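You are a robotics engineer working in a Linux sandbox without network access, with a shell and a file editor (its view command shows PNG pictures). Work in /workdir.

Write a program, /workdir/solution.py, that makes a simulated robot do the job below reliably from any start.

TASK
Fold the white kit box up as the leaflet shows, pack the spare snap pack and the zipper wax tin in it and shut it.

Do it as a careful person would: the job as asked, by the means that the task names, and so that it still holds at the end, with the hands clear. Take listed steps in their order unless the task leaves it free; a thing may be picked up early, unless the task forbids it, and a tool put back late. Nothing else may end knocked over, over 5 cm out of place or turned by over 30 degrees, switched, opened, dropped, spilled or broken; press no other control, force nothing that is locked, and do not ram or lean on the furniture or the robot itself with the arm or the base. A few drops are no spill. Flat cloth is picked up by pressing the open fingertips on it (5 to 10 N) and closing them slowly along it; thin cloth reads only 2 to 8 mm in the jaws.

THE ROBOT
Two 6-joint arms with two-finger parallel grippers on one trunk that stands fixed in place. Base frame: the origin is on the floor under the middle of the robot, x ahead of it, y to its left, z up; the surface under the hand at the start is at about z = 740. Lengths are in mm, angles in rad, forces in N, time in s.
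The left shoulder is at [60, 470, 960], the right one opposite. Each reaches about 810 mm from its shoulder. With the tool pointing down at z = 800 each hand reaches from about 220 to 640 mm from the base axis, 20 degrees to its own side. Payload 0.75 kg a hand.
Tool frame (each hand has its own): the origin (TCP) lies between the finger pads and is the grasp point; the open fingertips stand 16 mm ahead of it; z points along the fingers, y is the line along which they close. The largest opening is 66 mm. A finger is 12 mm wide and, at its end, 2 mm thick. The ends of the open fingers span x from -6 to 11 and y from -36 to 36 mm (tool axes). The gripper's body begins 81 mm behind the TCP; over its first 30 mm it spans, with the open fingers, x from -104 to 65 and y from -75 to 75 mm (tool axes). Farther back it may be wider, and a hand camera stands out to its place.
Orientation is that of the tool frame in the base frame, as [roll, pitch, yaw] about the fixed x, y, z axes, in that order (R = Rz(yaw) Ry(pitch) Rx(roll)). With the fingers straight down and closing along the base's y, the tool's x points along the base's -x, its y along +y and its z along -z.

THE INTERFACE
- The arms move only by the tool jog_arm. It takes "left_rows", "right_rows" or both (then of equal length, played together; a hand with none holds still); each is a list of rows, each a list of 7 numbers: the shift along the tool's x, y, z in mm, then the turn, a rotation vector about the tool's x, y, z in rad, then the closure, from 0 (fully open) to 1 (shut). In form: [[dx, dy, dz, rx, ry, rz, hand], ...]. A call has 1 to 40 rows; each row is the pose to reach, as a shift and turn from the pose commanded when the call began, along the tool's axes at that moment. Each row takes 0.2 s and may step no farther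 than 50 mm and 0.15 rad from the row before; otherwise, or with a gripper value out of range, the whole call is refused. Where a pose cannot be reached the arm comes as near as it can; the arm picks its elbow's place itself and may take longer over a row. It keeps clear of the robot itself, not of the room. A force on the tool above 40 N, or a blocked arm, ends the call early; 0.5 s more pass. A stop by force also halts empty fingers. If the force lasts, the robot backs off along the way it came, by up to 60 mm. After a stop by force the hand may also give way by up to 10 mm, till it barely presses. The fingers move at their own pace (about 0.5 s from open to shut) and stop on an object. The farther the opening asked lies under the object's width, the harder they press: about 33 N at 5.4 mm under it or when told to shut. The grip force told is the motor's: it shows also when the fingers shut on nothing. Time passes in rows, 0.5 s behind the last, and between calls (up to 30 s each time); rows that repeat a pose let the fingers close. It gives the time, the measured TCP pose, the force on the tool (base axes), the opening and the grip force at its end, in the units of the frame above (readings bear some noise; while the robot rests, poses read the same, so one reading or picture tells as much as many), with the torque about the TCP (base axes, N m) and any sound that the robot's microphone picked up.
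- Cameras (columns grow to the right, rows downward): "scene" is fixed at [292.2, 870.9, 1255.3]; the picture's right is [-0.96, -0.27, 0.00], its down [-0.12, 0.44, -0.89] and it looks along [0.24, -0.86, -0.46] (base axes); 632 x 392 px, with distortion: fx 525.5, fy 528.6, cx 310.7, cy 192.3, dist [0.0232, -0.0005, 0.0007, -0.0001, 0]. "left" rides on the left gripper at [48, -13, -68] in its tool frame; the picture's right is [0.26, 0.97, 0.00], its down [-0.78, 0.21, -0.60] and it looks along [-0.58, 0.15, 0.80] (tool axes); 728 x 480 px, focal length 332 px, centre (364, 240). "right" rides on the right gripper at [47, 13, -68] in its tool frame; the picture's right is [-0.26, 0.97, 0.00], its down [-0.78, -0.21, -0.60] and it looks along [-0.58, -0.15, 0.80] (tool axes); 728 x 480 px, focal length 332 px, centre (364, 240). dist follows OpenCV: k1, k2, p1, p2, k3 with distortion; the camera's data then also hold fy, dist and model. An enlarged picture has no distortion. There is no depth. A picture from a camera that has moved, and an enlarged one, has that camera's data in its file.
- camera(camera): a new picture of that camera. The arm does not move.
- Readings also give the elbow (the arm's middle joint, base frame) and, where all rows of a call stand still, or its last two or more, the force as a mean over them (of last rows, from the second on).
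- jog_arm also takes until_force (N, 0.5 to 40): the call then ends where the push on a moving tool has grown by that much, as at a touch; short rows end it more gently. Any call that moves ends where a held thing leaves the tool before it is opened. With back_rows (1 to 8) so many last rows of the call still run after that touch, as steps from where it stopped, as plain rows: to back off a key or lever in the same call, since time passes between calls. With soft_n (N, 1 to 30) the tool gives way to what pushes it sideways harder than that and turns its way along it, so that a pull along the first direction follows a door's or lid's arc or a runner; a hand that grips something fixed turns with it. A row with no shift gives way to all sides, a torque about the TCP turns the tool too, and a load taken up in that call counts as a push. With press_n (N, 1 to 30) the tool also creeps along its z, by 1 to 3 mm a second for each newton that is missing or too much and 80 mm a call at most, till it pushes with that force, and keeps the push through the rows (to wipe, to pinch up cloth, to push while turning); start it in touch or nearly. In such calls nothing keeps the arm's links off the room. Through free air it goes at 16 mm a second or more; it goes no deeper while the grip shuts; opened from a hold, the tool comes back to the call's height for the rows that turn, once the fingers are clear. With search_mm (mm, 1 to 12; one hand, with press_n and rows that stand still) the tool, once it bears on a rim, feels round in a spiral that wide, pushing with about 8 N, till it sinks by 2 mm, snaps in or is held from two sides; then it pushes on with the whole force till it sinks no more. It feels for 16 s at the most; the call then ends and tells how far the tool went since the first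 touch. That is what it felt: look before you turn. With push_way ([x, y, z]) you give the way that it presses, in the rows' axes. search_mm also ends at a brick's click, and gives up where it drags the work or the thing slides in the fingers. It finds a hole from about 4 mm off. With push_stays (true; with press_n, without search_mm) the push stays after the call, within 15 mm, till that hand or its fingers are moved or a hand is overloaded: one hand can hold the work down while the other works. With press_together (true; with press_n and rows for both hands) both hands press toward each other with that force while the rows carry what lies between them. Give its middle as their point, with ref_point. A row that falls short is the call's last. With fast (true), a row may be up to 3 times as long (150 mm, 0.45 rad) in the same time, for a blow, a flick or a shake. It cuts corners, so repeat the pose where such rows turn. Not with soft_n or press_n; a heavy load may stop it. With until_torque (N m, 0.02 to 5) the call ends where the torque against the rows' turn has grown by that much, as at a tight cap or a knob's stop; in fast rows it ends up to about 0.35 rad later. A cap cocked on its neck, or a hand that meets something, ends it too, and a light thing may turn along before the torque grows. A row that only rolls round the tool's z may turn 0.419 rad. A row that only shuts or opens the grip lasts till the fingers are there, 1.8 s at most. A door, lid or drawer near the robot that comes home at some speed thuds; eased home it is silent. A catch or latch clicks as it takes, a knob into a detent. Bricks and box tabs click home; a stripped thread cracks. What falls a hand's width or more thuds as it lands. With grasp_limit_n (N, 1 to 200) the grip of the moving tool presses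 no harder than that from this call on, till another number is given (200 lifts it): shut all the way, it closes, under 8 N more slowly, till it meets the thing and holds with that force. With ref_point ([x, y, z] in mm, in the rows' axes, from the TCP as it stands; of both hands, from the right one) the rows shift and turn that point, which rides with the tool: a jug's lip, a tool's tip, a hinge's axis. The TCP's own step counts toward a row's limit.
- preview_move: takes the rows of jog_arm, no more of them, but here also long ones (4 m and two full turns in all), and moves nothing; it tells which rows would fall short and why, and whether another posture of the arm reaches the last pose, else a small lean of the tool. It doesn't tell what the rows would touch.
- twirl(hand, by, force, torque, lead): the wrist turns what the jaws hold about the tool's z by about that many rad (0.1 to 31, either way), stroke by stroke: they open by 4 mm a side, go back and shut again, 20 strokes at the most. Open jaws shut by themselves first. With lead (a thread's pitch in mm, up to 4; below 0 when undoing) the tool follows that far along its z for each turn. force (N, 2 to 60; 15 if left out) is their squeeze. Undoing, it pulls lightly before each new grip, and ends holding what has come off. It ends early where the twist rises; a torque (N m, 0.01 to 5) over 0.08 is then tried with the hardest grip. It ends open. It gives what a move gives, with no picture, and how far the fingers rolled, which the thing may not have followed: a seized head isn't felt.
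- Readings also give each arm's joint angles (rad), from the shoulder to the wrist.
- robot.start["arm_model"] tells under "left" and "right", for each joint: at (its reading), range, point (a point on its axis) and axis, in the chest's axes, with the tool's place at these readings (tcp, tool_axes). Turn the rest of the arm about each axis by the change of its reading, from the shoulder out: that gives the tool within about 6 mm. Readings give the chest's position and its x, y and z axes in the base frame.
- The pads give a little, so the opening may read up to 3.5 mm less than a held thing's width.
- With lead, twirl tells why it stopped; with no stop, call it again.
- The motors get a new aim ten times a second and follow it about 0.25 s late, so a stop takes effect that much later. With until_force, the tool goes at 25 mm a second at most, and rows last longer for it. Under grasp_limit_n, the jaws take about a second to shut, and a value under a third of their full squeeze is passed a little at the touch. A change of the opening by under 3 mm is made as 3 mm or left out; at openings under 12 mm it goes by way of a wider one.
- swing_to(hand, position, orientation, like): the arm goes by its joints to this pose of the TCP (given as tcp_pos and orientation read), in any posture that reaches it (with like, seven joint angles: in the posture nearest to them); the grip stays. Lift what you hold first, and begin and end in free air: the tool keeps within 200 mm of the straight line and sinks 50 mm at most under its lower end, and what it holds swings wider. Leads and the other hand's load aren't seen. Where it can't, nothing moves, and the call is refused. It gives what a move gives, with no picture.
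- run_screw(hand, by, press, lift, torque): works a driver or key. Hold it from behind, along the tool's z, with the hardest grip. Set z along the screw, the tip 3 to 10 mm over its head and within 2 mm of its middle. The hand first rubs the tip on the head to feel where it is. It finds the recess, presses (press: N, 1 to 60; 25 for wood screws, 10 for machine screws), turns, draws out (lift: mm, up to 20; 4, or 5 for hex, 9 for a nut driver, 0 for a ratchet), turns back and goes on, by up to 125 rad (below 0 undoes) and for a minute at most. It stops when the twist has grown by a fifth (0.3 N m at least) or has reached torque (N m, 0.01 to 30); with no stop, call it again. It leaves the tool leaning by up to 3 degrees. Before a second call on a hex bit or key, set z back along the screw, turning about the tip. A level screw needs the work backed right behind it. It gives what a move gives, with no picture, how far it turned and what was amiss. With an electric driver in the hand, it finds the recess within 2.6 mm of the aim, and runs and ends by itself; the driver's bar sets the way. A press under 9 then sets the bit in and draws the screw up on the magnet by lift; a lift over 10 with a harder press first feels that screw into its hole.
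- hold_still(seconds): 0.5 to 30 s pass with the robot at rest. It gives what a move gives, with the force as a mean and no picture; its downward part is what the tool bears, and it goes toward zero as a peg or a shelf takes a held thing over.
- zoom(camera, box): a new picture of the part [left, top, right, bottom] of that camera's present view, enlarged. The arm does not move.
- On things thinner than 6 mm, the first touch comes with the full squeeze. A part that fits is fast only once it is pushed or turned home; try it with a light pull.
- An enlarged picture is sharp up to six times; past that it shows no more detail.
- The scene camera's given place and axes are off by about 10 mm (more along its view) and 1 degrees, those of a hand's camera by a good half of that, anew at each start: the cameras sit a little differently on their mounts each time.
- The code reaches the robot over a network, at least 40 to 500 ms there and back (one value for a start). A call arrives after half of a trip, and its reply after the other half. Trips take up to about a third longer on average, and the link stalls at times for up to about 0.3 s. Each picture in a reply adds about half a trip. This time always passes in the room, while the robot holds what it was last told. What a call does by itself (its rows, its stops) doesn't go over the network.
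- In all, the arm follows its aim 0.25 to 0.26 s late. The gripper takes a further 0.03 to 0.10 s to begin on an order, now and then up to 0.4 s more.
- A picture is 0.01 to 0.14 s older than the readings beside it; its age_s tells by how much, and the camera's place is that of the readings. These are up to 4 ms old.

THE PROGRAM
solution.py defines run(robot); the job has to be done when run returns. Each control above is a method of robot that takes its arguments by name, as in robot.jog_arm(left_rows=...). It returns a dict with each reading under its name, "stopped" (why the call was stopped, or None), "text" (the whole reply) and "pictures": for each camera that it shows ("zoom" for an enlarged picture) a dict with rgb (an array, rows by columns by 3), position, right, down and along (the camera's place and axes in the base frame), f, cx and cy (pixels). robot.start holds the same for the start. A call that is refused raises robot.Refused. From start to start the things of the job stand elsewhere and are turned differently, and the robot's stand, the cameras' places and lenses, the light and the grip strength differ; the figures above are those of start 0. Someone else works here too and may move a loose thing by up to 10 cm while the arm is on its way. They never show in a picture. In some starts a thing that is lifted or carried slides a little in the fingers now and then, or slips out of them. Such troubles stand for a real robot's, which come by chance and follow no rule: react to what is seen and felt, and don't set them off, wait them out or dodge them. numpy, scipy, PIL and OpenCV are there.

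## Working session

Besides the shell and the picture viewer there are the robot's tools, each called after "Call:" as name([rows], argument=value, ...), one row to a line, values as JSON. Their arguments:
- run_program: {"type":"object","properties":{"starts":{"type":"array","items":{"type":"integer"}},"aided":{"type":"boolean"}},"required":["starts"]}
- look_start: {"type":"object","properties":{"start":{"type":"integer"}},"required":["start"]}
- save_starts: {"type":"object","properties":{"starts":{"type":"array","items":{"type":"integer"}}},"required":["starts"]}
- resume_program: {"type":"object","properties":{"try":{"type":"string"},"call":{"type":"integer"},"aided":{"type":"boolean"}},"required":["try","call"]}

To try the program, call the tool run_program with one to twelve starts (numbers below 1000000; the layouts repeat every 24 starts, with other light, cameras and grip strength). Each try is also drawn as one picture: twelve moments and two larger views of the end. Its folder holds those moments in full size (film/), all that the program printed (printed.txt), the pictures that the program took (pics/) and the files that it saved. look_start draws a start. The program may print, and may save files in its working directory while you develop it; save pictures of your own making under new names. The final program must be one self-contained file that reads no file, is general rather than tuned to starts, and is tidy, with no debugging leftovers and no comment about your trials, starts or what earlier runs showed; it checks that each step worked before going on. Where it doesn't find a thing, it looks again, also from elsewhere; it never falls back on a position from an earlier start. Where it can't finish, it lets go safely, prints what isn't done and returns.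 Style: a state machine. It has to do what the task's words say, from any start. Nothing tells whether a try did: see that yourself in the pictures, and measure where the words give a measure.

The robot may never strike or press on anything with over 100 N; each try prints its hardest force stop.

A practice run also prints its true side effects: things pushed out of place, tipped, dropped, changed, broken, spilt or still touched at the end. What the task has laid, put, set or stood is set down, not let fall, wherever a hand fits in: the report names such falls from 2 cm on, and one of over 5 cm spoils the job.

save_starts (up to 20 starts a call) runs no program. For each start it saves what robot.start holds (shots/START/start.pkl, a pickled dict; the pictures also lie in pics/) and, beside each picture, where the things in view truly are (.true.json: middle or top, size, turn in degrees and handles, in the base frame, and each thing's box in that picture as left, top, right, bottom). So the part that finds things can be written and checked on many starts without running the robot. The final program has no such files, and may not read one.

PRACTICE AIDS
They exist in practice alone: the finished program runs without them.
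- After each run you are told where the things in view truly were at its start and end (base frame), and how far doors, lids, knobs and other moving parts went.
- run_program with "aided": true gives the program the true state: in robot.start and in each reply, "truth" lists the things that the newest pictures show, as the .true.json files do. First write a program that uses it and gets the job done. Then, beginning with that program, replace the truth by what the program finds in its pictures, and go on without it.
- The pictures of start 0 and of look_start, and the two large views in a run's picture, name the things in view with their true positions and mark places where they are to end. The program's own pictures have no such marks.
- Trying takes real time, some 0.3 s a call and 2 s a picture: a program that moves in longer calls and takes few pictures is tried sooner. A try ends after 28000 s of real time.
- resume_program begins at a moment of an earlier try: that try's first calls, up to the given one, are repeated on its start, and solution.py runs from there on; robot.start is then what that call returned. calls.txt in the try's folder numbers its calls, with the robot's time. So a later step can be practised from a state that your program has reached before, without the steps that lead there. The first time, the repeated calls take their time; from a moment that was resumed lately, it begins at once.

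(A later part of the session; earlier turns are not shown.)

```bash
cd /workdir && cat src/base.py src/motion.py src/card.py
```

```text
import copy
import math
import numpy as np
import cv2
from scipy.spatial.transform import Rotation

X, Y, Z = np.eye(3)
RAD = math.pi / 180


def unit(v):
    v = np.asarray(v, float)
    return v / np.linalg.norm(v)


def rot(vector):
    return cv2.Rodrigues(np.asarray(vector, float))[0]


def rotvec(matrix):
    axis = np.array([matrix[2, 1] - matrix[1, 2], matrix[0, 2] - matrix[2, 0], matrix[1, 0] - matrix[0, 1]]) / 2
    sine, cosine = np.linalg.norm(axis), (np.trace(matrix) - 1) / 2
    if cosine < -0.99:
        return Rotation.from_matrix(matrix).as_rotvec()
    return axis * (math.atan2(sine, cosine) / sine) if sine > 1e-12 else axis


def pose(R=None, p=(0, 0, 0)):
    T = np.eye(4)
    if R is not None:
        T[:3, :3] = R
    T[:3, 3] = p
    return T


def inv(T):
    return pose(T[:3, :3].T, -T[:3, :3].T @ T[:3, 3])


def apply(T, points):
    return np.asarray(points, float) @ T[:3, :3].T + T[:3, 3]


def turn_about(point, vector):
    R = rot(vector)
    return pose(R, np.asarray(point, float) - R @ np.asarray(point, float))


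def blend(A, B, t):
    return pose(A[:3, :3] @ rot(t * rotvec(A[:3, :3].T @ B[:3, :3])), (1 - t) * A[:3, 3] + t * B[:3, 3])


def axes(z, x=None, y=None):
    z = unit(z)
    if x is not None:
        x = unit(np.asarray(x, float) - z * (z @ x))
        return np.column_stack([x, np.cross(z, x), z])
    y = unit(np.asarray(y, float) - z * (z @ y))
    return np.column_stack([np.cross(y, z), y, z])


def wrap(a):
    return (a + math.pi) % (2 * math.pi) - math.pi
from base import *
# ---8<---
# ---------------------------------------------------------------- arms

HANDS = ("left", "right")
OTHER = {"left": "right", "right": "left"}
SHOULDER = {"left": np.array([60.0, 470, 960]), "right": np.array([60.0, -470, 960])}
UPPER_ARM, FOREARM, WRIST, ELBOW_OFFSET = 305.9, 300.0, 199.8, 0.1965
JOINT_LOW = np.array([-3.05, -1.7, 0.035, -3.05, -1.833, -3.05])
JOINT_HIGH = np.array([3.05, 1.222, 3.107, 3.05, 2.199, 3.05])
STIFFNESS = np.array([43, 265, 227, 10, 37, 10]) * 1000.0
TIP = 16.0
OPEN = 66.0


def joints(hand, T):
    """Joint angles that put the tool at T (elbow up), stretched out where T is too far."""
    R = T[:3, :3]
    w = T[:3, 3] - WRIST * R[:, 2] - SHOULDER[hand]
    azimuth, radius = math.atan2(w[1], w[0]), math.hypot(w[0], w[1])
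    d = min(max(math.hypot(radius, w[2]), 50), UPPER_ARM + FOREARM - 1e-6)
    bend = math.acos((d * d - UPPER_ARM ** 2 - FOREARM ** 2) / (2 * UPPER_ARM * FOREARM))
    lean = math.atan2(radius, w[2]) - math.atan2(FOREARM * math.sin(bend), UPPER_ARM + FOREARM * math.cos(bend))
    M = (rot(Z * azimuth) @ rot(Y * (lean + bend))).T @ R
    return np.array([azimuth, lean - ELBOW_OFFSET, bend + ELBOW_OFFSET, math.atan2(M[1, 2], M[0, 2]),
                     math.acos(min(max(M[2, 2], -1), 1)), math.atan2(M[2, 1], -M[2, 0])])


def chain(hand, q):
    """The axis of each joint, a point on it, and the tool's pose."""
    links = (0 * Z, rot(Y * ELBOW_OFFSET) @ Z * UPPER_ARM, FOREARM * Z, 0 * Z, 0 * Z, WRIST * Z)
    R, p, directions, points = np.eye(3), SHOULDER[hand], [], []
    for angle, axis, link in zip(q, (Z, Y, Y, Z, Y, Z), links):
        directions.append(R @ axis)
        points.append(p)
        R = R @ rot(axis * angle)
        p = p + R @ link
    return np.array(directions), np.array(points), pose(R, p)


def forward(hand, q):
    return chain(hand, q)[2]


def tip_of(T):
    return apply(T, TIP * Z)


def trailing(hand, T):
    """How far each joint trails its command by friction, when turning forward and when turning back."""
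    radius = np.linalg.norm((T[:3, 3] - SHOULDER[hand])[:2])
    return (np.array([-3.5, 2, -2.5, -5, -4.5, -5]) / 1000,
            np.array([3.2, 6.7 + 0.072 * radius, 15.3, 5, 5, 5]) / 1000)


class Step:
    """A pose for the tool, with the opening of its fingers and the force that their tips are to push with."""

    def __init__(self, T, gap=None, push=(0, 0, 0)):
        self.T, self.gap, self.push = T, gap, np.array(push, float)

    def toward(self, other, t):
        return Step(blend(self.T, other.T, t), (1 - t) * self.gap + t * other.gap, (1 - t) * self.push + t * other.push)

    def shifted(self, shift):
        return Step(pose(p=shift) @ self.T, self.gap)


class Arm:
    """Keeps track of one arm's command and leads it by the offsets, friction and softness of its joints."""

    def __init__(self, hand, reading):
        self.hand = hand
        self.offset = np.zeros(6)
        self.read(reading)
        self.aim = Step(self.told, self.gap)
        self.push = np.zeros(3)

    def read(self, reading):
        R = Rotation.from_euler("xyz", reading[self.hand + "_orientation"]).as_matrix()
        self.told = pose(R, reading[self.hand + "_tcp_pos"])
        self.q = joints(self.hand, self.told)
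        self.gap = reading[self.hand + "_finger_gap"]
        self.force = np.array(reading[self.hand + "_ft_force"], float)

    @property
    def now(self):
        return forward(self.hand, self.q + self.offset)

    @property
    def tip(self):
        return tip_of(self.now)

    @property
    def step(self):
        return Step(self.now, self.aim.gap, self.push)

    def spare(self, T):
        """How far (rad) the arm is at T from its nearest limit or dead point; negative if T is out of reach."""
        q = joints(self.hand, T)
        told = q - self.offset
        return min((told - JOINT_LOW).min(), (JOINT_HIGH - told).min(), min(q[4], told[4]) - 0.2,
                   min(q[2], told[2]) - ELBOW_OFFSET - 0.2)

    def loaded(self, step):
        """The joint readings that the motors have to aim at for a step, friction aside."""
        q = joints(self.hand, step.T)
        if step.push.any():
            directions, points, _ = chain(self.hand, q)
            q = q + np.cross(directions, tip_of(step.T) - points) @ step.push / STIFFNESS
        return q - self.offset

    def lead(self, steps):
        """Commands that make the tool pass through the steps."""
        last = self.loaded(self.step)
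        lag = wrap(last - joints(self.hand, self.aim.T))
        self.way = np.zeros(6)
        commands = []
        for step in steps:
            q = self.loaded(step)
            change = wrap(q - last)
            moved = np.abs(change) > 0.0015
            self.way[moved] = np.sign(change[moved])
            last = np.where(moved, q, last)
            ahead, back = trailing(self.hand, step.T)
            lag = np.where(self.way > 0, ahead, np.where(self.way < 0, back, lag))
            commands.append(Step(forward(self.hand, q - lag), step.gap))
        self.push = steps[-1].push
        return commands

    def relearn(self):
        """After a move through free air, the reading tells where the command must lie."""
        ahead, back = trailing(self.hand, self.told)
        lag = np.clip(wrap(self.q - joints(self.hand, self.aim.T)), ahead, back)
        lag = np.where(self.way > 0, ahead, np.where(self.way < 0, back, lag))
        self.aim = Step(forward(self.hand, self.q - lag), self.aim.gap)


def between(paths, mm, rad):
    """Fills in equally long lists of steps so that no hand goes farther than mm or rad at a time."""
    filled = {hand: [] for hand in paths}
    for i in range(1, len(next(iter(paths.values())))):
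        count = 1
        for path in paths.values():
            a, b = path[i - 1], path[i]
            D = inv(a.T) @ b.T
            count = max(count, math.ceil(np.linalg.norm(D[:3, 3]) / mm), math.ceil(np.linalg.norm(b.push - a.push) / 4),
                        math.ceil(np.linalg.norm(rotvec(D[:3, :3])) / rad))
        for hand, path in paths.items():
            filled[hand] += [path[i - 1].toward(path[i], (k + 1) / count) for k in range(count)]
    return filled


class Arms:
    def __init__(self, robot):
        self.robot = robot
        self.arm = {hand: Arm(hand, robot.start) for hand in HANDS}
        self.take(robot.start)

    def __getitem__(self, hand):
        return self.arm[hand]

    def take(self, reply):
        self.reply = reply
        for hand, arm in self.arm.items():
            if hand + "_tcp_pos" in reply:
                arm.read(reply)
        return reply

    def send(self, commands, **options):
        """Plays commands; returns False if the robot stopped early."""
        commands = between({hand: [self[hand].aim] + path for hand, path in commands.items()}, 48, 0.145)
        for first in range(0, len(next(iter(commands.values()))), 40):
            rows = {}
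            for hand, path in commands.items():
                rows[hand + "_rows"] = []
                for step in path[first:first + 40]:
                    D = inv(self[hand].aim.T) @ step.T
                    row = [*D[:3, 3], *rotvec(D[:3, :3]), np.clip(1 - step.gap / OPEN, 0, 1)]
                    rows[hand + "_rows"].append([float(value) for value in row])
                self[hand].aim = step
            self.take(self.robot.jog_arm(**rows, **options))
            if self.reply["stopped"]:
                for hand in commands:
                    self[hand].aim, self[hand].push = Step(self[hand].told, self[hand].aim.gap), np.zeros(3)
                return False
        return True

    def move(self, speed, free=False, **paths):
        """Moves the tools through their lists of steps, at speed in mm/s; free says that they end touching nothing."""
        paths = {hand: [self[hand].step] + path for hand, path in paths.items()}
        wanted = between(paths, speed * 0.2, min(0.12, 0.02 + speed * 0.001))
        done = self.send({hand: self[hand].lead(path) for hand, path in wanted.items()})
        if done and free:
            for hand in paths:
                self[hand].relearn()
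        return done

    def place(self, speed, within=1.5, **paths):
        """A move through free air that is corrected until the fingertips are read at their goal."""
        done = self.move(speed, True, **paths)
        for _ in range(2):
            paths = {hand: path[-1:] for hand, path in paths.items()
                     if np.linalg.norm(self[hand].tip - tip_of(path[-1].T)) > within}
            if not done or not paths:
                break
            done = self.move(speed, True, **paths)
        return done

    def grip(self, hand, gap, **options):
        return self.send({hand: [Step(self[hand].aim.T, gap)]}, **options)

    def wait(self, seconds):
        self.take(self.robot.hold_still(seconds=seconds))
from base import *
# ---8<---
# ---------------------------------------------------------------- the box

TABLE = 740.0
HALF_CARD = 1.4
SLOTS = [[(a, -62.3), (a, -57.6), (b, -57.6), (b, -62.3)] for a, b in ((29.5, 65.7), (-65.7, -29.5))]


def mirrored(half):
    """Closes an outline given for u >= 0, from the front to the back."""
    return list(half) + [(-u, v) for u, v in reversed(half)]


def blank_panels():
    """The flat blank as name: (parent, point on the crease, axis of the fold, outline).

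    u runs across the blank, v from the front wall toward the lid, both from the middle of the floor.
    """
    panels = {
        "floor": (None, None, None, mirrored([(86.5, -66.65), (86.5, 66.65)])),
        "front": ("floor", (0, -66.65), (-1, 0), mirrored([(87.8, -121.65), (87.8, -66.65)])),
        "top": ("front", (0, -121.65), (-1, 0), mirrored([(83.6, -128.35), (83.6, -121.65)])),
        "inner": ("top", (0, -128.35), (-1, 0), mirrored([(80.3, -180.3), (83.6, -128.35)])),
        "back": ("floor", (0, 66.65), (1, 0), mirrored([(85.1, 66.65), (85.1, 121.65)])),
        "lid": ("back", (0, 121.65), (1, 0), mirrored([(82.6, 121.65), (82.6, 244.9)])),
        "flap": ("lid", (0, 244.9), (1, 0), mirrored([(77, 244.9), (65.7, 290.7)])),
    }
    ear = [(89.4, 63.2), (139.7, 63.2), (139.7, 102), (129.8, 122), (89.4, 122)]
    wing = [(82 + 47.3 * k / 5, 126.5 + 52.5 * (k / 5) ** 2) for k in range(6)] + [(129.2, 219.2), (82, 237.4)]
    for s in (-1, 1):
        def side(points, w=1):
            return [(s * u, w * v) for u, v in points][::s * w]
        panels["side", s] = ("floor", (s * 86.5, 0), (0, -s),
                             side([(86.5, -63.2), (141.5, -63.2), (141.5, 63.2), (86.5, 63.2)]))
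        for w in (-1, 1):
            panels["ear", s, w] = (("side", s), (s * 114, w * 63.2), (w, 0), side(ear, w))
        panels["wing", s] = ("lid", (s * 82, 0), (0, -s), side(wing))
        panels["tab", s] = ("inner", None, None, side([(31.8, -183.1), (63.2, -183.1), (65, -180.3), (30, -180.3)]))
    return panels


PANELS = blank_panels()
CREASES = [name for name, panel in PANELS.items() if panel[1]]


def lift(points, w=0.0):
    points = np.asarray(points, float)
    return np.concatenate([points, np.full(points.shape[:-1] + (1,), w)], -1)


def sides_of(outline):
    """The corners of a convex outline, the length and direction of its sides and their outward normals."""
    corners = np.array(outline, float)
    along = np.roll(corners, -1, 0) - corners
    length = np.linalg.norm(along, axis=1)
    along /= length[:, None]
    return corners, length, along, np.column_stack([along[:, 1], -along[:, 0]])


SIDES = {name: sides_of(panel[3]) for name, panel in PANELS.items()}


def within(name, points, margin=0.0):
    corners, _, _, normal = SIDES[name]
    return (points[..., :2] @ normal.T - (corners * normal).sum(1)).max(-1) < margin


def carried_by(crease):
    return [crease] + [n for name, panel in PANELS.items() if panel[0] == crease for n in carried_by(name)]


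class Box:
    """Where the box lies (its floor's middle, on the table) and how far each crease is folded, in degrees."""

    def __init__(self, T, angles=None):
        self.T = T
        self.angles = dict.fromkeys(CREASES, 0.0) | (angles or {})

    @staticmethod
    def at(x, y, yaw, angles=None):
        return Box(pose(rot(Z * yaw * RAD), [x, y, TABLE]), angles)

    @property
    def yaw(self):
        return math.atan2(self.T[1, 0], self.T[0, 0]) / RAD

    def bent(self, angles):
        return Box(self.T, self.angles | angles)

    def level(self):
        return Box.at(*self.T[:2, 3], self.yaw, self.angles)

    def point(self, u, v, height=0.0):
        return apply(self.T, [u, v, height])

    def frames(self):
        """For each panel, the transform from the flat blank's coordinates to the room."""
        frames = {None: self.T @ pose(p=Z * HALF_CARD)}
        for name, (parent, point, axis, _) in PANELS.items():
            frames[name] = frames[parent]
            if point and self.angles[name]:
                frames[name] = frames[parent] @ turn_about(lift(point), lift(axis) * self.angles[name] * RAD)
        del frames[None]
        return frames

    def corners(self):
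        return np.vstack([apply(T, lift(SIDES[name][0])) for name, T in self.frames().items()])

    def flat_spots(self):
        """Places for a fingertip on the panels that lie on the table, where it bears on little else."""
        spots = {"floor": [(55, -35), (60, 45)], "front": [(65, -95)], "inner": [(60, -150)], "back": [(62, 95)],
                 "lid": [(62, 145), (62, 222)], "flap": [(48, 266)]}
        spots = {name: [(s * u, v) for u, v in places for s in (-1, 1)] for name, places in spots.items()}
        for s in (-1, 1):
            spots |= {("side", s): [(s * 114, 0)], ("ear", s, -1): [(s * 112, -92)], ("ear", s, 1): [(s * 112, 92)],
                      ("wing", s): [(s * 104, 195)]}
        frames = self.frames()
        return [spot for name, places in spots.items() for spot in places
                if frames[name][2, 2] > 0.998 and apply(frames[name], lift(spot))[2] < TABLE + 5]


def first_hit(frames, eye, points):
    """For rays from the eye through the points, the index of the first panel that each meets, or -1."""
    nearest, index = np.full(len(points), np.inf), np.full(len(points), -1)
    for k, (name, T) in enumerate(frames.items()):
        origin, way = apply(inv(T), eye), (points - eye) @ T[:3, :3]
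        far = (math.copysign(HALF_CARD, origin[2]) - origin[2]) / np.where(way[:, 2] == 0, 1e-9, way[:, 2])
        hit = (far > 0) & (far < nearest) & within(name, origin + far[:, None] * way, 0.1)
        nearest[hit], index[hit] = far[hit], k
    return index
```

```bash
cd /workdir && cat src/sight.py src/calib.py src/space.py src/room.py
```

```text
from motion import *
from card import *
from scipy.ndimage import map_coordinates
from scipy.optimize import least_squares
# ---8<---
# ---------------------------------------------------------------- pictures

MOUNT = {hand: pose(axes([-0.5766, e * 0.1527, 0.8026], x=[e * 0.256, 0.9666, 0]), [47.6, -e * 12.65, -67])
         for hand, e in zip(HANDS, (1, -1))}
FINGER_OUTLINE = np.array([[16.2, 9.2, -14], [8.15, 2, 16], [8.15, 0, 16], [-1.25, -0.2, 16], [-12.4, 3, -14]])


class View:
    """A picture without distortion. told is its camera's pose as the robot gave it, eye the best one known."""

    def __init__(self, picture, camera, tool=None):
        self.camera, self.tool = camera, tool
        self.focus = np.array([picture["f"], picture.get("fy", picture["f"])], float)
        self.centre = np.array([picture["cx"], picture["cy"]], float)
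        self.rgb = np.asarray(picture["rgb"])
        if picture.get("dist") is not None:
            lens = np.array([[self.focus[0], 0, self.centre[0]], [0, self.focus[1], self.centre[1]], [0, 0, 1]])
            self.rgb = cv2.undistort(self.rgb, lens, np.array(picture["dist"], float))
        R = Rotation.from_matrix(np.column_stack([picture["right"], picture["down"], picture["along"]])).as_matrix()
        self.eye = self.told = pose(R, picture["position"])
        self.size = np.array(self.rgb.shape[1::-1])
        self.smooth = cv2.GaussianBlur(self.rgb.astype("f4"), (0, 0), 0.8)
        self.white = np.percentile(self.smooth[..., 2], 92)
        dark = (self.smooth.max(-1) < 0.33 * self.white).astype("u1")
        self.hidden = cv2.dilate(cv2.morphologyEx(dark, cv2.MORPH_OPEN, np.ones((9, 9))), np.ones((9, 9)))

    def project(self, points):
        q = apply(inv(self.eye), points)
        return np.where(q[..., 2:] > 20, self.centre + self.focus * q[..., :2] / np.maximum(q[..., 2:], 20), -1e4)

    def holds(self, pixels, margin=3):
        return ((pixels > margin) & (pixels < self.size - 1 - margin)).all(-1)

    def colours(self, points):
        """The colours seen at a grid of points, and which of them lie in the picture."""
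        pixels = self.project(points).astype("f4")
        return cv2.remap(self.smooth, pixels[..., 0], pixels[..., 1], cv2.INTER_LINEAR), self.holds(pixels)


def grid(xs, ys, z):
    return lift(np.stack(np.meshgrid(xs, ys, indexing="ij"), -1), z)


def skew(v):
    return np.array([[0, -v[2], v[1]], [v[2], 0, -v[0]], [-v[1], v[0], 0]])


def spread(arm, mm, rad):
    """Covariance of a shift and turn about the origin, for a doubt of mm and rad about the point at arm."""
    carry = np.block([[np.eye(3), skew(arm)], [np.zeros((3, 3)), np.eye(3)]])
    return carry @ np.diag(np.r_[np.ones(3) * mm, np.ones(3) * rad] ** 2) @ carry.T


def nudged(T, step):
    return pose(rot(step[3:6]) @ T[:3, :3], T[:3, 3] + step[:3])


def offset(A, B):
    """The shift and turn that take pose B to pose A."""
    return np.r_[A[:3, 3] - B[:3, 3], rotvec(A[:3, :3] @ B[:3, :3].T)]


def find_edges(view, shade, points, along, outward, reach):
    """Looks across model edges, up to reach pixels, for the steepest fall of shade toward their outside.

    Gives where one was found, how many pixels off it is, and the pixels that a shift of each point is worth.
    """
    pixels = view.project(points)
    tangent = view.project(points + 0.1 * along) - pixels
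    normal = np.column_stack([tangent[:, 1], -tangent[:, 0]]) / (np.linalg.norm(tangent, axis=1)[:, None] + 1e-9)
    normal *= np.sign((normal * (view.project(points + 0.1 * outward) - pixels)).sum(1))[:, None]
    steps = np.arange(-reach - 2, reach + 2.1, 0.5)
    lines = (pixels[:, None] + normal[:, None] * steps[:, None]).transpose(2, 0, 1)[::-1]
    profile = map_coordinates(shade, lines, order=1, cval=np.nan)
    fall, steps = np.nan_to_num(profile[:, :-4] - profile[:, 4:]), steps[2:-2]
    rows = np.arange(len(points))
    best = np.argmax(fall * np.exp(-0.5 * (steps / (0.8 * reach)) ** 2), 1).clip(1, len(steps) - 2)
    for _ in range(2):
        best = (best - 1 + np.argmax([fall[rows, best + k] for k in (-1, 0, 1)], 0)).clip(1, len(steps) - 2)
    before, peak, after = (fall[rows, best + k] for k in (-1, 0, 1))
    off = steps[best] + 0.5 * (0.5 * (before - after) / np.minimum(before - 2 * peak + after, -1e-6)).clip(-1, 1)
    q = apply(inv(view.eye), points)
    depth = np.maximum(q[:, 2:], 20)
    worth = np.column_stack([normal, -(normal * q[:, :2]).sum(1) / depth[:, 0]]) * view.focus[0] / depth
    seen = view.holds(pixels) & np.isfinite(profile[:, len(steps) // 2 + 2])
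    return seen, seen & (peak > 0.11) & (before > 0) & (after > 0), off, worth @ view.eye[:3, :3].T


def robust_step(J, off, reach, prior, gone):
    """The step that best explains the offsets, given the prior information and the way gone so far."""
    step, noise = np.zeros(len(gone)), max(reach, 3) / 2
    for _ in range(8):
        weight = 1 / (1 + ((off - J @ step) / (0.4 * noise)) ** 2) ** 2 / noise ** 2
        information = J.T @ (J * weight[:, None])
        step = np.linalg.solve(information + prior, J.T @ (weight * off) - prior @ gone)
    return step, information


def edge_samples():
    """Points along all edges of the panels, as rows of panel index, u, v, direction and outward normal."""
    rows = []
    outlines = [(k, SIDES[name]) for k, name in enumerate(PANELS)]
    for k, (corners, lengths, along, normal) in outlines + [(0, sides_of(slot)) for slot in SLOTS]:
        for corner, length, t, n in zip(corners, lengths, along, normal):
            rows += [[k, *(corner + t * d), *t, *n] for d in np.arange(2, length - 1.9, 3.5)]
    return np.array(rows)


SAMPLES = edge_samples()
IN_SLOT = (SAMPLES[:, 0] == 0) & (np.abs(SAMPLES[:, 1:3]) < [66, 63]).all(1)


def outline_of(box, eye):
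    """Those edge points of the box behind which the eye sees something other than card."""
    frames = box.frames()
    owner = SAMPLES[:, 0].astype(int)
    T = np.array(list(frames.values()))[owner]
    facing = np.sign(((eye - T[:, :3, 3]) * T[:, :3, 2]).sum(1))

    def turned(vectors):
        return np.einsum("nij,nj->ni", T[:, :3, :2], vectors)
    points = turned(SAMPLES[:, 1:3]) + T[:, :3, 3] + T[:, :3, 2] * (HALF_CARD * facing)[:, None]
    along, outward = turned(SAMPLES[:, 3:5]), turned(SAMPLES[:, 5:7])
    beyond = [first_hit(frames, eye, points + d * outward) for d in (0.6, 2)]
    keep = (first_hit(frames, eye, points - outward) == owner) & (IN_SLOT | (beyond[0] < 0) & (beyond[1] < 0))
    return frames, owner[keep], points[keep], along[keep], outward[keep]


class Fit:
    """Fits the box to the edges in a view. doubt is the covariance of its pose, loose that of creases in degrees."""

    def __init__(self, view, box, doubt, loose=None, mm=25):
        loose = loose or {}
        prior = np.diag(np.r_[np.zeros(6), [(d * RAD) ** -2 for d in loose.values()]])
        prior[:6, :6] = np.linalg.inv(doubt)
        shade = np.where(view.hidden, np.nan, view.smooth[..., 2] / view.white)
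        moved = [[k for k, name in enumerate(PANELS) if name in carried_by(crease)] for crease in loose]
        gone = np.zeros(len(prior))
        reach = mm * view.focus[0] / np.linalg.norm(box.T[:3, 3] - view.eye[:3, 3])
        for reach in [reach * 0.72 ** k for k in range(12) if reach * 0.72 ** k > 3] + [3, 3]:
            frames, owner, points, along, outward = outline_of(box, view.eye[:3, 3])
            seen, found, off, worth = find_edges(view, shade, points, along, outward, reach)
            columns = [worth, np.cross(points - box.T[:3, 3], worth)]
            for crease, panels in zip(loose, moved):
                T, (_, point, axis, _) = frames[crease], PANELS[crease]
                swing = np.cross(T[:3, :2] @ axis, points - apply(T, lift(point)))
                columns.append(((worth * swing).sum(1) * np.isin(owner, panels))[:, None])
            step, self.information = robust_step(np.hstack(columns)[found], off[found], reach, prior, gone)
            gone += step
            box = Box(nudged(box.T, step), box.angles | {c: box.angles[c] + d / RAD for c, d in zip(loose, step[6:])})
        self.view, self.box, self.eye = view, box, view.eye
        self.matched = found & (np.abs(off) < 1.5)
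        self.owner, self.seen = owner, seen
        self.count, self.share = self.matched.sum(), self.matched.sum() / max(seen.sum(), 1)


def fit_fingers(views, gap):
    """Where a hand's fingers show up in its camera: the tool's pose as seen, and the information on it."""
    view = copy.copy(views[0])
    view.eye = MOUNT[view.camera]
    shade = -np.percentile([v.smooth.mean(-1) / v.white for v in views], 80, axis=0)
    points, along, outward = [], [], []
    for s in (-1, 1):
        corners = (FINGER_OUTLINE + Y * gap / 2) * [1, s, 1]
        for a, b in zip(corners, corners[1:]):
            for d in np.arange(1, np.linalg.norm(b - a) - 0.9, 1.2):
                points.append(a + unit(b - a) * d)
                along.append(unit(b - a))
                outward.append(unit(points[-1] - (corners[0] + corners[-1] + 2 * corners[2] + corners[3]) / 5))
    points, along, outward = map(np.array, (points, along, outward))
    T, gone, prior = np.eye(4), np.zeros(6), np.linalg.inv(spread(view.eye[:3, 3], 7, 0.007))
    for reach in (70, 55, 40, 28, 18, 12, 8, 5, 3, 3):
        seen, found, off, worth = find_edges(view, shade, apply(T, points), along, outward, reach)
        J = np.hstack([worth, np.cross(apply(T, points) - T[:3, 3], worth)])
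        step, information = robust_step(J[found], off[found], reach, prior, gone)
        T, gone = nudged(T, step), gone + step
    return T, information, (found & (np.abs(off) < 2)).mean()


def search_box(view, box):
    """Likely places of the box in a view, best first, by matching its shape to the table as seen from above."""
    cell, half = 5.0, 80
    xs, ys = np.arange(-250, 1100, cell), np.arange(-800, 900, cell)
    colours, seen = view.colours(grid(xs, ys, TABLE))
    pale = np.log(colours[..., 2] + 10) * 2 - np.log(colours[..., 0] + 10)
    pale = np.where(seen, pale - np.median(pale[seen]), 0).astype("f4")
    eye, found = view.eye[:3, 3], []
    for yaw in range(-180, 180, 6):
        card = np.zeros((2 * half + 1,) * 2, "u1")
        for name, T in Box.at(*box.T[:2, 3], yaw, box.angles).frames().items():
            corners = apply(T, lift(SIDES[name][0]))
            shadow = eye + (corners - eye) * ((TABLE - eye[2]) / (corners[:, 2:] - eye[2])) - box.T[:3, 3]
            cv2.fillConvexPoly(card, np.round(shadow[:, 1::-1] / cell + half).astype("i4"), 1)
        rim = cv2.dilate(card, np.ones((9, 9))) - card
        border = card - cv2.erode(card, np.ones((9, 9)))
        shape = 0.5 * card / card.sum() + 0.5 * border / border.sum() - rim / rim.sum()
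        score = cv2.matchTemplate(pale, shape.astype("f4"), cv2.TM_CCORR)
        i, j = np.unravel_index(score.argmax(), score.shape)
        found.append((score.max(), xs[i + half], ys[j + half], yaw))
    return [Box.at(*place, box.angles) for _, *place in sorted(found, reverse=True)]
from sight import *
# ---8<---
# ---------------------------------------------------------------- calibration

JOINT_DOUBT = np.array([0.018, 0.018, 0.022, 0.04, 0.04, 0.04])
MOUNT_DOUBT = np.array([6, 6, 6, 0.006, 0.006, 0.006])
SCENE_DOUBT = np.array([12, 12, 12, 0.018, 0.018, 0.018])
PLACE_DOUBT = np.array([300, 300, 60])


def whitener(information, extra):
    weak = np.diag([1e-4] * 3 + [1.0] * 3)
    return np.linalg.cholesky(np.linalg.inv(np.linalg.inv(information[:6, :6] + weak) + extra)).T


class Calibration:
    """Finds the joints' offsets and the cameras' true places from views of the flat blank and of the fingers."""

    def __init__(self, scene):
        self.scene = scene.told
        self.doubt = np.concatenate([JOINT_DOUBT, MOUNT_DOUBT] * 2 + [SCENE_DOUBT])
        self.errors = np.zeros(30)
        self.fits, self.fingers = [], {}

    def offsets(self, hand, errors=None):
        """The errors of a hand's joint readings and of its camera's mount."""
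        errors = self.errors if errors is None else errors
        return errors[:24].reshape(2, 2, 6)[HANDS.index(hand)]

    def eye(self, view, errors=None):
        errors = self.errors if errors is None else errors
        if view.camera == "scene":
            return nudged(self.scene, errors[24:30]) @ inv(self.scene) @ view.told
        joint, mount = self.offsets(view.camera, errors)
        return forward(view.camera, view.tool + joint) @ nudged(MOUNT[view.camera], mount)

    def solve(self, box):
        """Uses the fits, which all show the blank lying near the given place, and gives its true place."""
        weights = [whitener(fit.information, spread(fit.eye[:3, 3] - fit.box.T[:3, 3], 0.8, 0.003)
                            * (0.02 if fit.view.camera == "scene" else 1)) for fit in self.fits]
        fingers = [(hand, T, whitener(information, spread(np.zeros(3), 0.5, 0.02)))
                   for hand, (T, information) in self.fingers.items()]
        guess = np.r_[box.T[:2, 3], box.yaw]

        def misfit(x):
            errors, T = x[:30] * self.doubt, Box.at(*(guess + x[30:] * PLACE_DOUBT)).T
            parts = [x]
            for fit, W in zip(self.fits, weights):
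                parts.append(W @ offset(fit.eye @ inv(self.eye(fit.view, errors)) @ T, fit.box.T))
            for hand, seen, W in fingers:
                parts.append(W @ offset(MOUNT[hand] @ inv(nudged(MOUNT[hand], self.offsets(hand, errors)[1])), seen))
            return np.concatenate(parts)
        x = least_squares(misfit, np.r_[self.errors / self.doubt, np.zeros(3)], method="lm").x
        result = least_squares(misfit, x, loss="soft_l1", f_scale=2, max_nfev=6)
        self.errors = result.x[:30] * self.doubt
        self.misfits = np.linalg.norm(result.fun[33:].reshape(-1, 6), axis=1)
        return Box.at(*(guess + result.x[30:] * PLACE_DOUBT))
from calib import *
from scipy.spatial import ConvexHull
import functools, itertools
# ---8<---
# ---------------------------------------------------------------- the hands' shape and the room they need

STAND = (205.0, 880.0)


def block(*spans):
    return np.array(list(itertools.product(*spans)), float)


def thinned(points, cell):
    return points[np.unique(np.round(points / cell), axis=0, return_index=True)[1]]


@functools.cache
def hand_shape(hand, gap):
    """A hand as convex parts, in its tool frame: points on their surface, their planes, and each part's first plane."""
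    finger = np.vstack([block(x, y, [TIP - depth]) for depth, x, y in (
        (0, (-3, 8), (0, 2)), (62, (-26, 30), (4.5, 26)), (72, (-26, 30), (5, 27.5)), (97, (-18, 22), (6, 27.5)))])
    eye = MOUNT[hand][1, 3]
    parts = [(finger + Y * gap / 2) * [1, s, 1] for s in (-1, 1)] + [
        block((-20, 22), (-75, 75), (-103, -75)), block((-35, 35), (-45, 45), (-104, -96)),
        block((40, 66), (eye - 13, eye + 13), (-90, -63)), block((-38, 25), (-28, 28), (-230, -104)),
        np.vstack([block((-108, -60), (-22, 22), (-135, -90)), block((-60, -20), (-12, 12), (-150, -125))])]
    points, planes = [], []
    for part in parts:
        hull = ConvexHull(part)
        planes.append(np.unique(hull.equations.round(4), axis=0))
        for a, b, c in part[hull.simplices]:
            n = int(max(map(np.linalg.norm, (b - a, c - a, c - b))) / 8) + 1
            points += [a + (b - a) * i / n + (c - a) * j / n for i in range(n + 1) for j in range(n + 1 - i)]
    return np.vstack(parts + [thinned(np.array(points), 10)]), np.vstack(planes), np.cumsum([0] + list(map(len, planes)))[:-1]


def hand_points(hand, step):
    return apply(step.T, hand_shape(hand, 6 * round(step.gap / 6))[0])


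def swept(hand, steps):
    """Points that fill the room which a hand passes through."""
    return thinned(np.vstack([hand_points(hand, step) for step in steps[:1] + between({hand: steps}, 20, 0.2)[hand]]), 9)


def clearance(hand, step, points):
    """About how far the points are from the hand, up to 60 mm."""
    _, planes, firsts = hand_shape(hand, 6 * round(step.gap / 6))
    points = apply(inv(step.T), points)
    points = points[(np.abs(points - [-20, 0, -105]) < [150, 135, 185]).all(1)]
    if not len(points):
        return 60.0
    return min(60.0, np.maximum.reduceat(points @ planes[:, :3].T + planes[:, 3], firsts, axis=1).min())


def panel_points(name):
    corners, lengths, along, _ = SIDES[name]
    rim = [corner + t * d for corner, length, t in zip(corners, lengths, along) for d in np.arange(0, length, 5)]
    face = grid(*(np.arange(low + 5, high, 10) for low, high in zip(corners.min(0), corners.max(0))), 0).reshape(-1, 3)
    return np.vstack([lift(rim), face[within(name, face)]])


PANEL_POINTS = {name: panel_points(name) for name in PANELS}


def standing(box, without=()):
    """Points on the parts of the box that rise from the table."""
    points = np.vstack([apply(T, PANEL_POINTS[name]) for name, T in box.frames().items() if name not in without])
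    return points[points[:, 2] > TABLE + 8]


def pointing(heading, pitch, roll):
    """The tool's axes when it points along the heading, pitch degrees downward; at roll 0 its camera is underneath."""
    return rot(Z * heading * RAD) @ rot(Y * (90 + pitch) * RAD) @ rot(Z * roll * RAD)


def holding(R, local, point):
    """The pose with axes R that brings a point of the tool to a point in the room."""
    return pose(R, np.asarray(point, float) - R @ np.asarray(local, float))


def fingertip(R, point):
    """The shut fingers, resting with their lowest corner at the point's height."""
    low = (block((-3, 8), (-2, 2), [0]) @ R.T)
    return Step(holding(R, TIP * Z + R.T @ low[low[:, 2] < low[:, 2].min() + 0.6].mean(0), point), 0.0)


def blade(R, point, gap=OPEN):
    """The open hand with the tip of its lower finger at the point."""
    return Step(holding(R, [2.5, -math.copysign(gap / 2 + 1, R[2, 1]), TIP], point), gap)


def heading_of(vector):
    return math.atan2(vector[1], vector[0]) / RAD
from space import *
from scipy import ndimage
# ---8<---
# ---------------------------------------------------------------- the table

class Room:
    """The free strip of the table, between its near edge and whatever stands at its back."""

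    def __init__(self, view, box):
        cell = 3.0
        points = grid(np.arange(0, 950, cell), np.arange(-520, 700, cell), TABLE)
        colours, seen = view.colours(points)
        flat = apply(inv(box.T), points)
        card = np.any([within(name, flat, 6) for name in PANELS], 0)
        logs = np.log(colours + 8)
        look = np.stack([logs[..., 0] - logs[..., 2], logs[..., 0] - logs[..., 1], logs.mean(-1)], -1)
        around = ndimage.binary_dilation(card, iterations=14) & ~card & seen
        unlike = look - np.median(look[around], 0)
        wood = np.exp(-0.5 * ((unlike / [0.14, 0.08, 0.4]) ** 2).sum(-1))
        middle = box.point(0, 50)[:2]
        usable = seen & ~card & (np.linalg.norm(points[..., :2] - middle, axis=-1) < 450)
        best = -np.inf
        for angle in np.arange(-70, 70.1, 1.0) * RAD:
            inward = np.array([math.cos(angle), math.sin(angle)])
            bins = (((points[usable][:, :2] - middle) @ inward + 450) / cell).astype(int)
            count = np.bincount(bins, minlength=300)
            mean = np.bincount(bins, wood[usable], 300) / np.maximum(count, 40)
            rise = sum(np.roll(mean, -k) - np.roll(mean, k + 1) for k in (0, 0, 1, 1, 2, 3, 5, 8))[50:140]
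            if rise.max() > best:
                best, self.inward = rise.max(), inward
                self.edge = middle @ inward + (rise.argmax() + 50) * cell - 450
        depth = self.depth(points)
        pale = seen & ~card & (unlike[..., 0] < -0.25) & (unlike[..., 2] > -0.15) & (depth > self.depth(middle))
        pale = ndimage.binary_opening(pale, np.ones((3, 3))) & (np.linalg.norm(points[..., :2] - middle, axis=-1) < 420)
        labels, _ = ndimage.label(pale)
        large = np.bincount(labels.ravel())[labels] * cell ** 2 > 5000
        self.back = np.percentile(depth[pale & large], 0.1) if (pale & large).any() else 400.0

    def depth(self, points):
        """How far in from the table's edge the points lie."""
        return np.asarray(points)[..., :2] @ self.inward - self.edge
```

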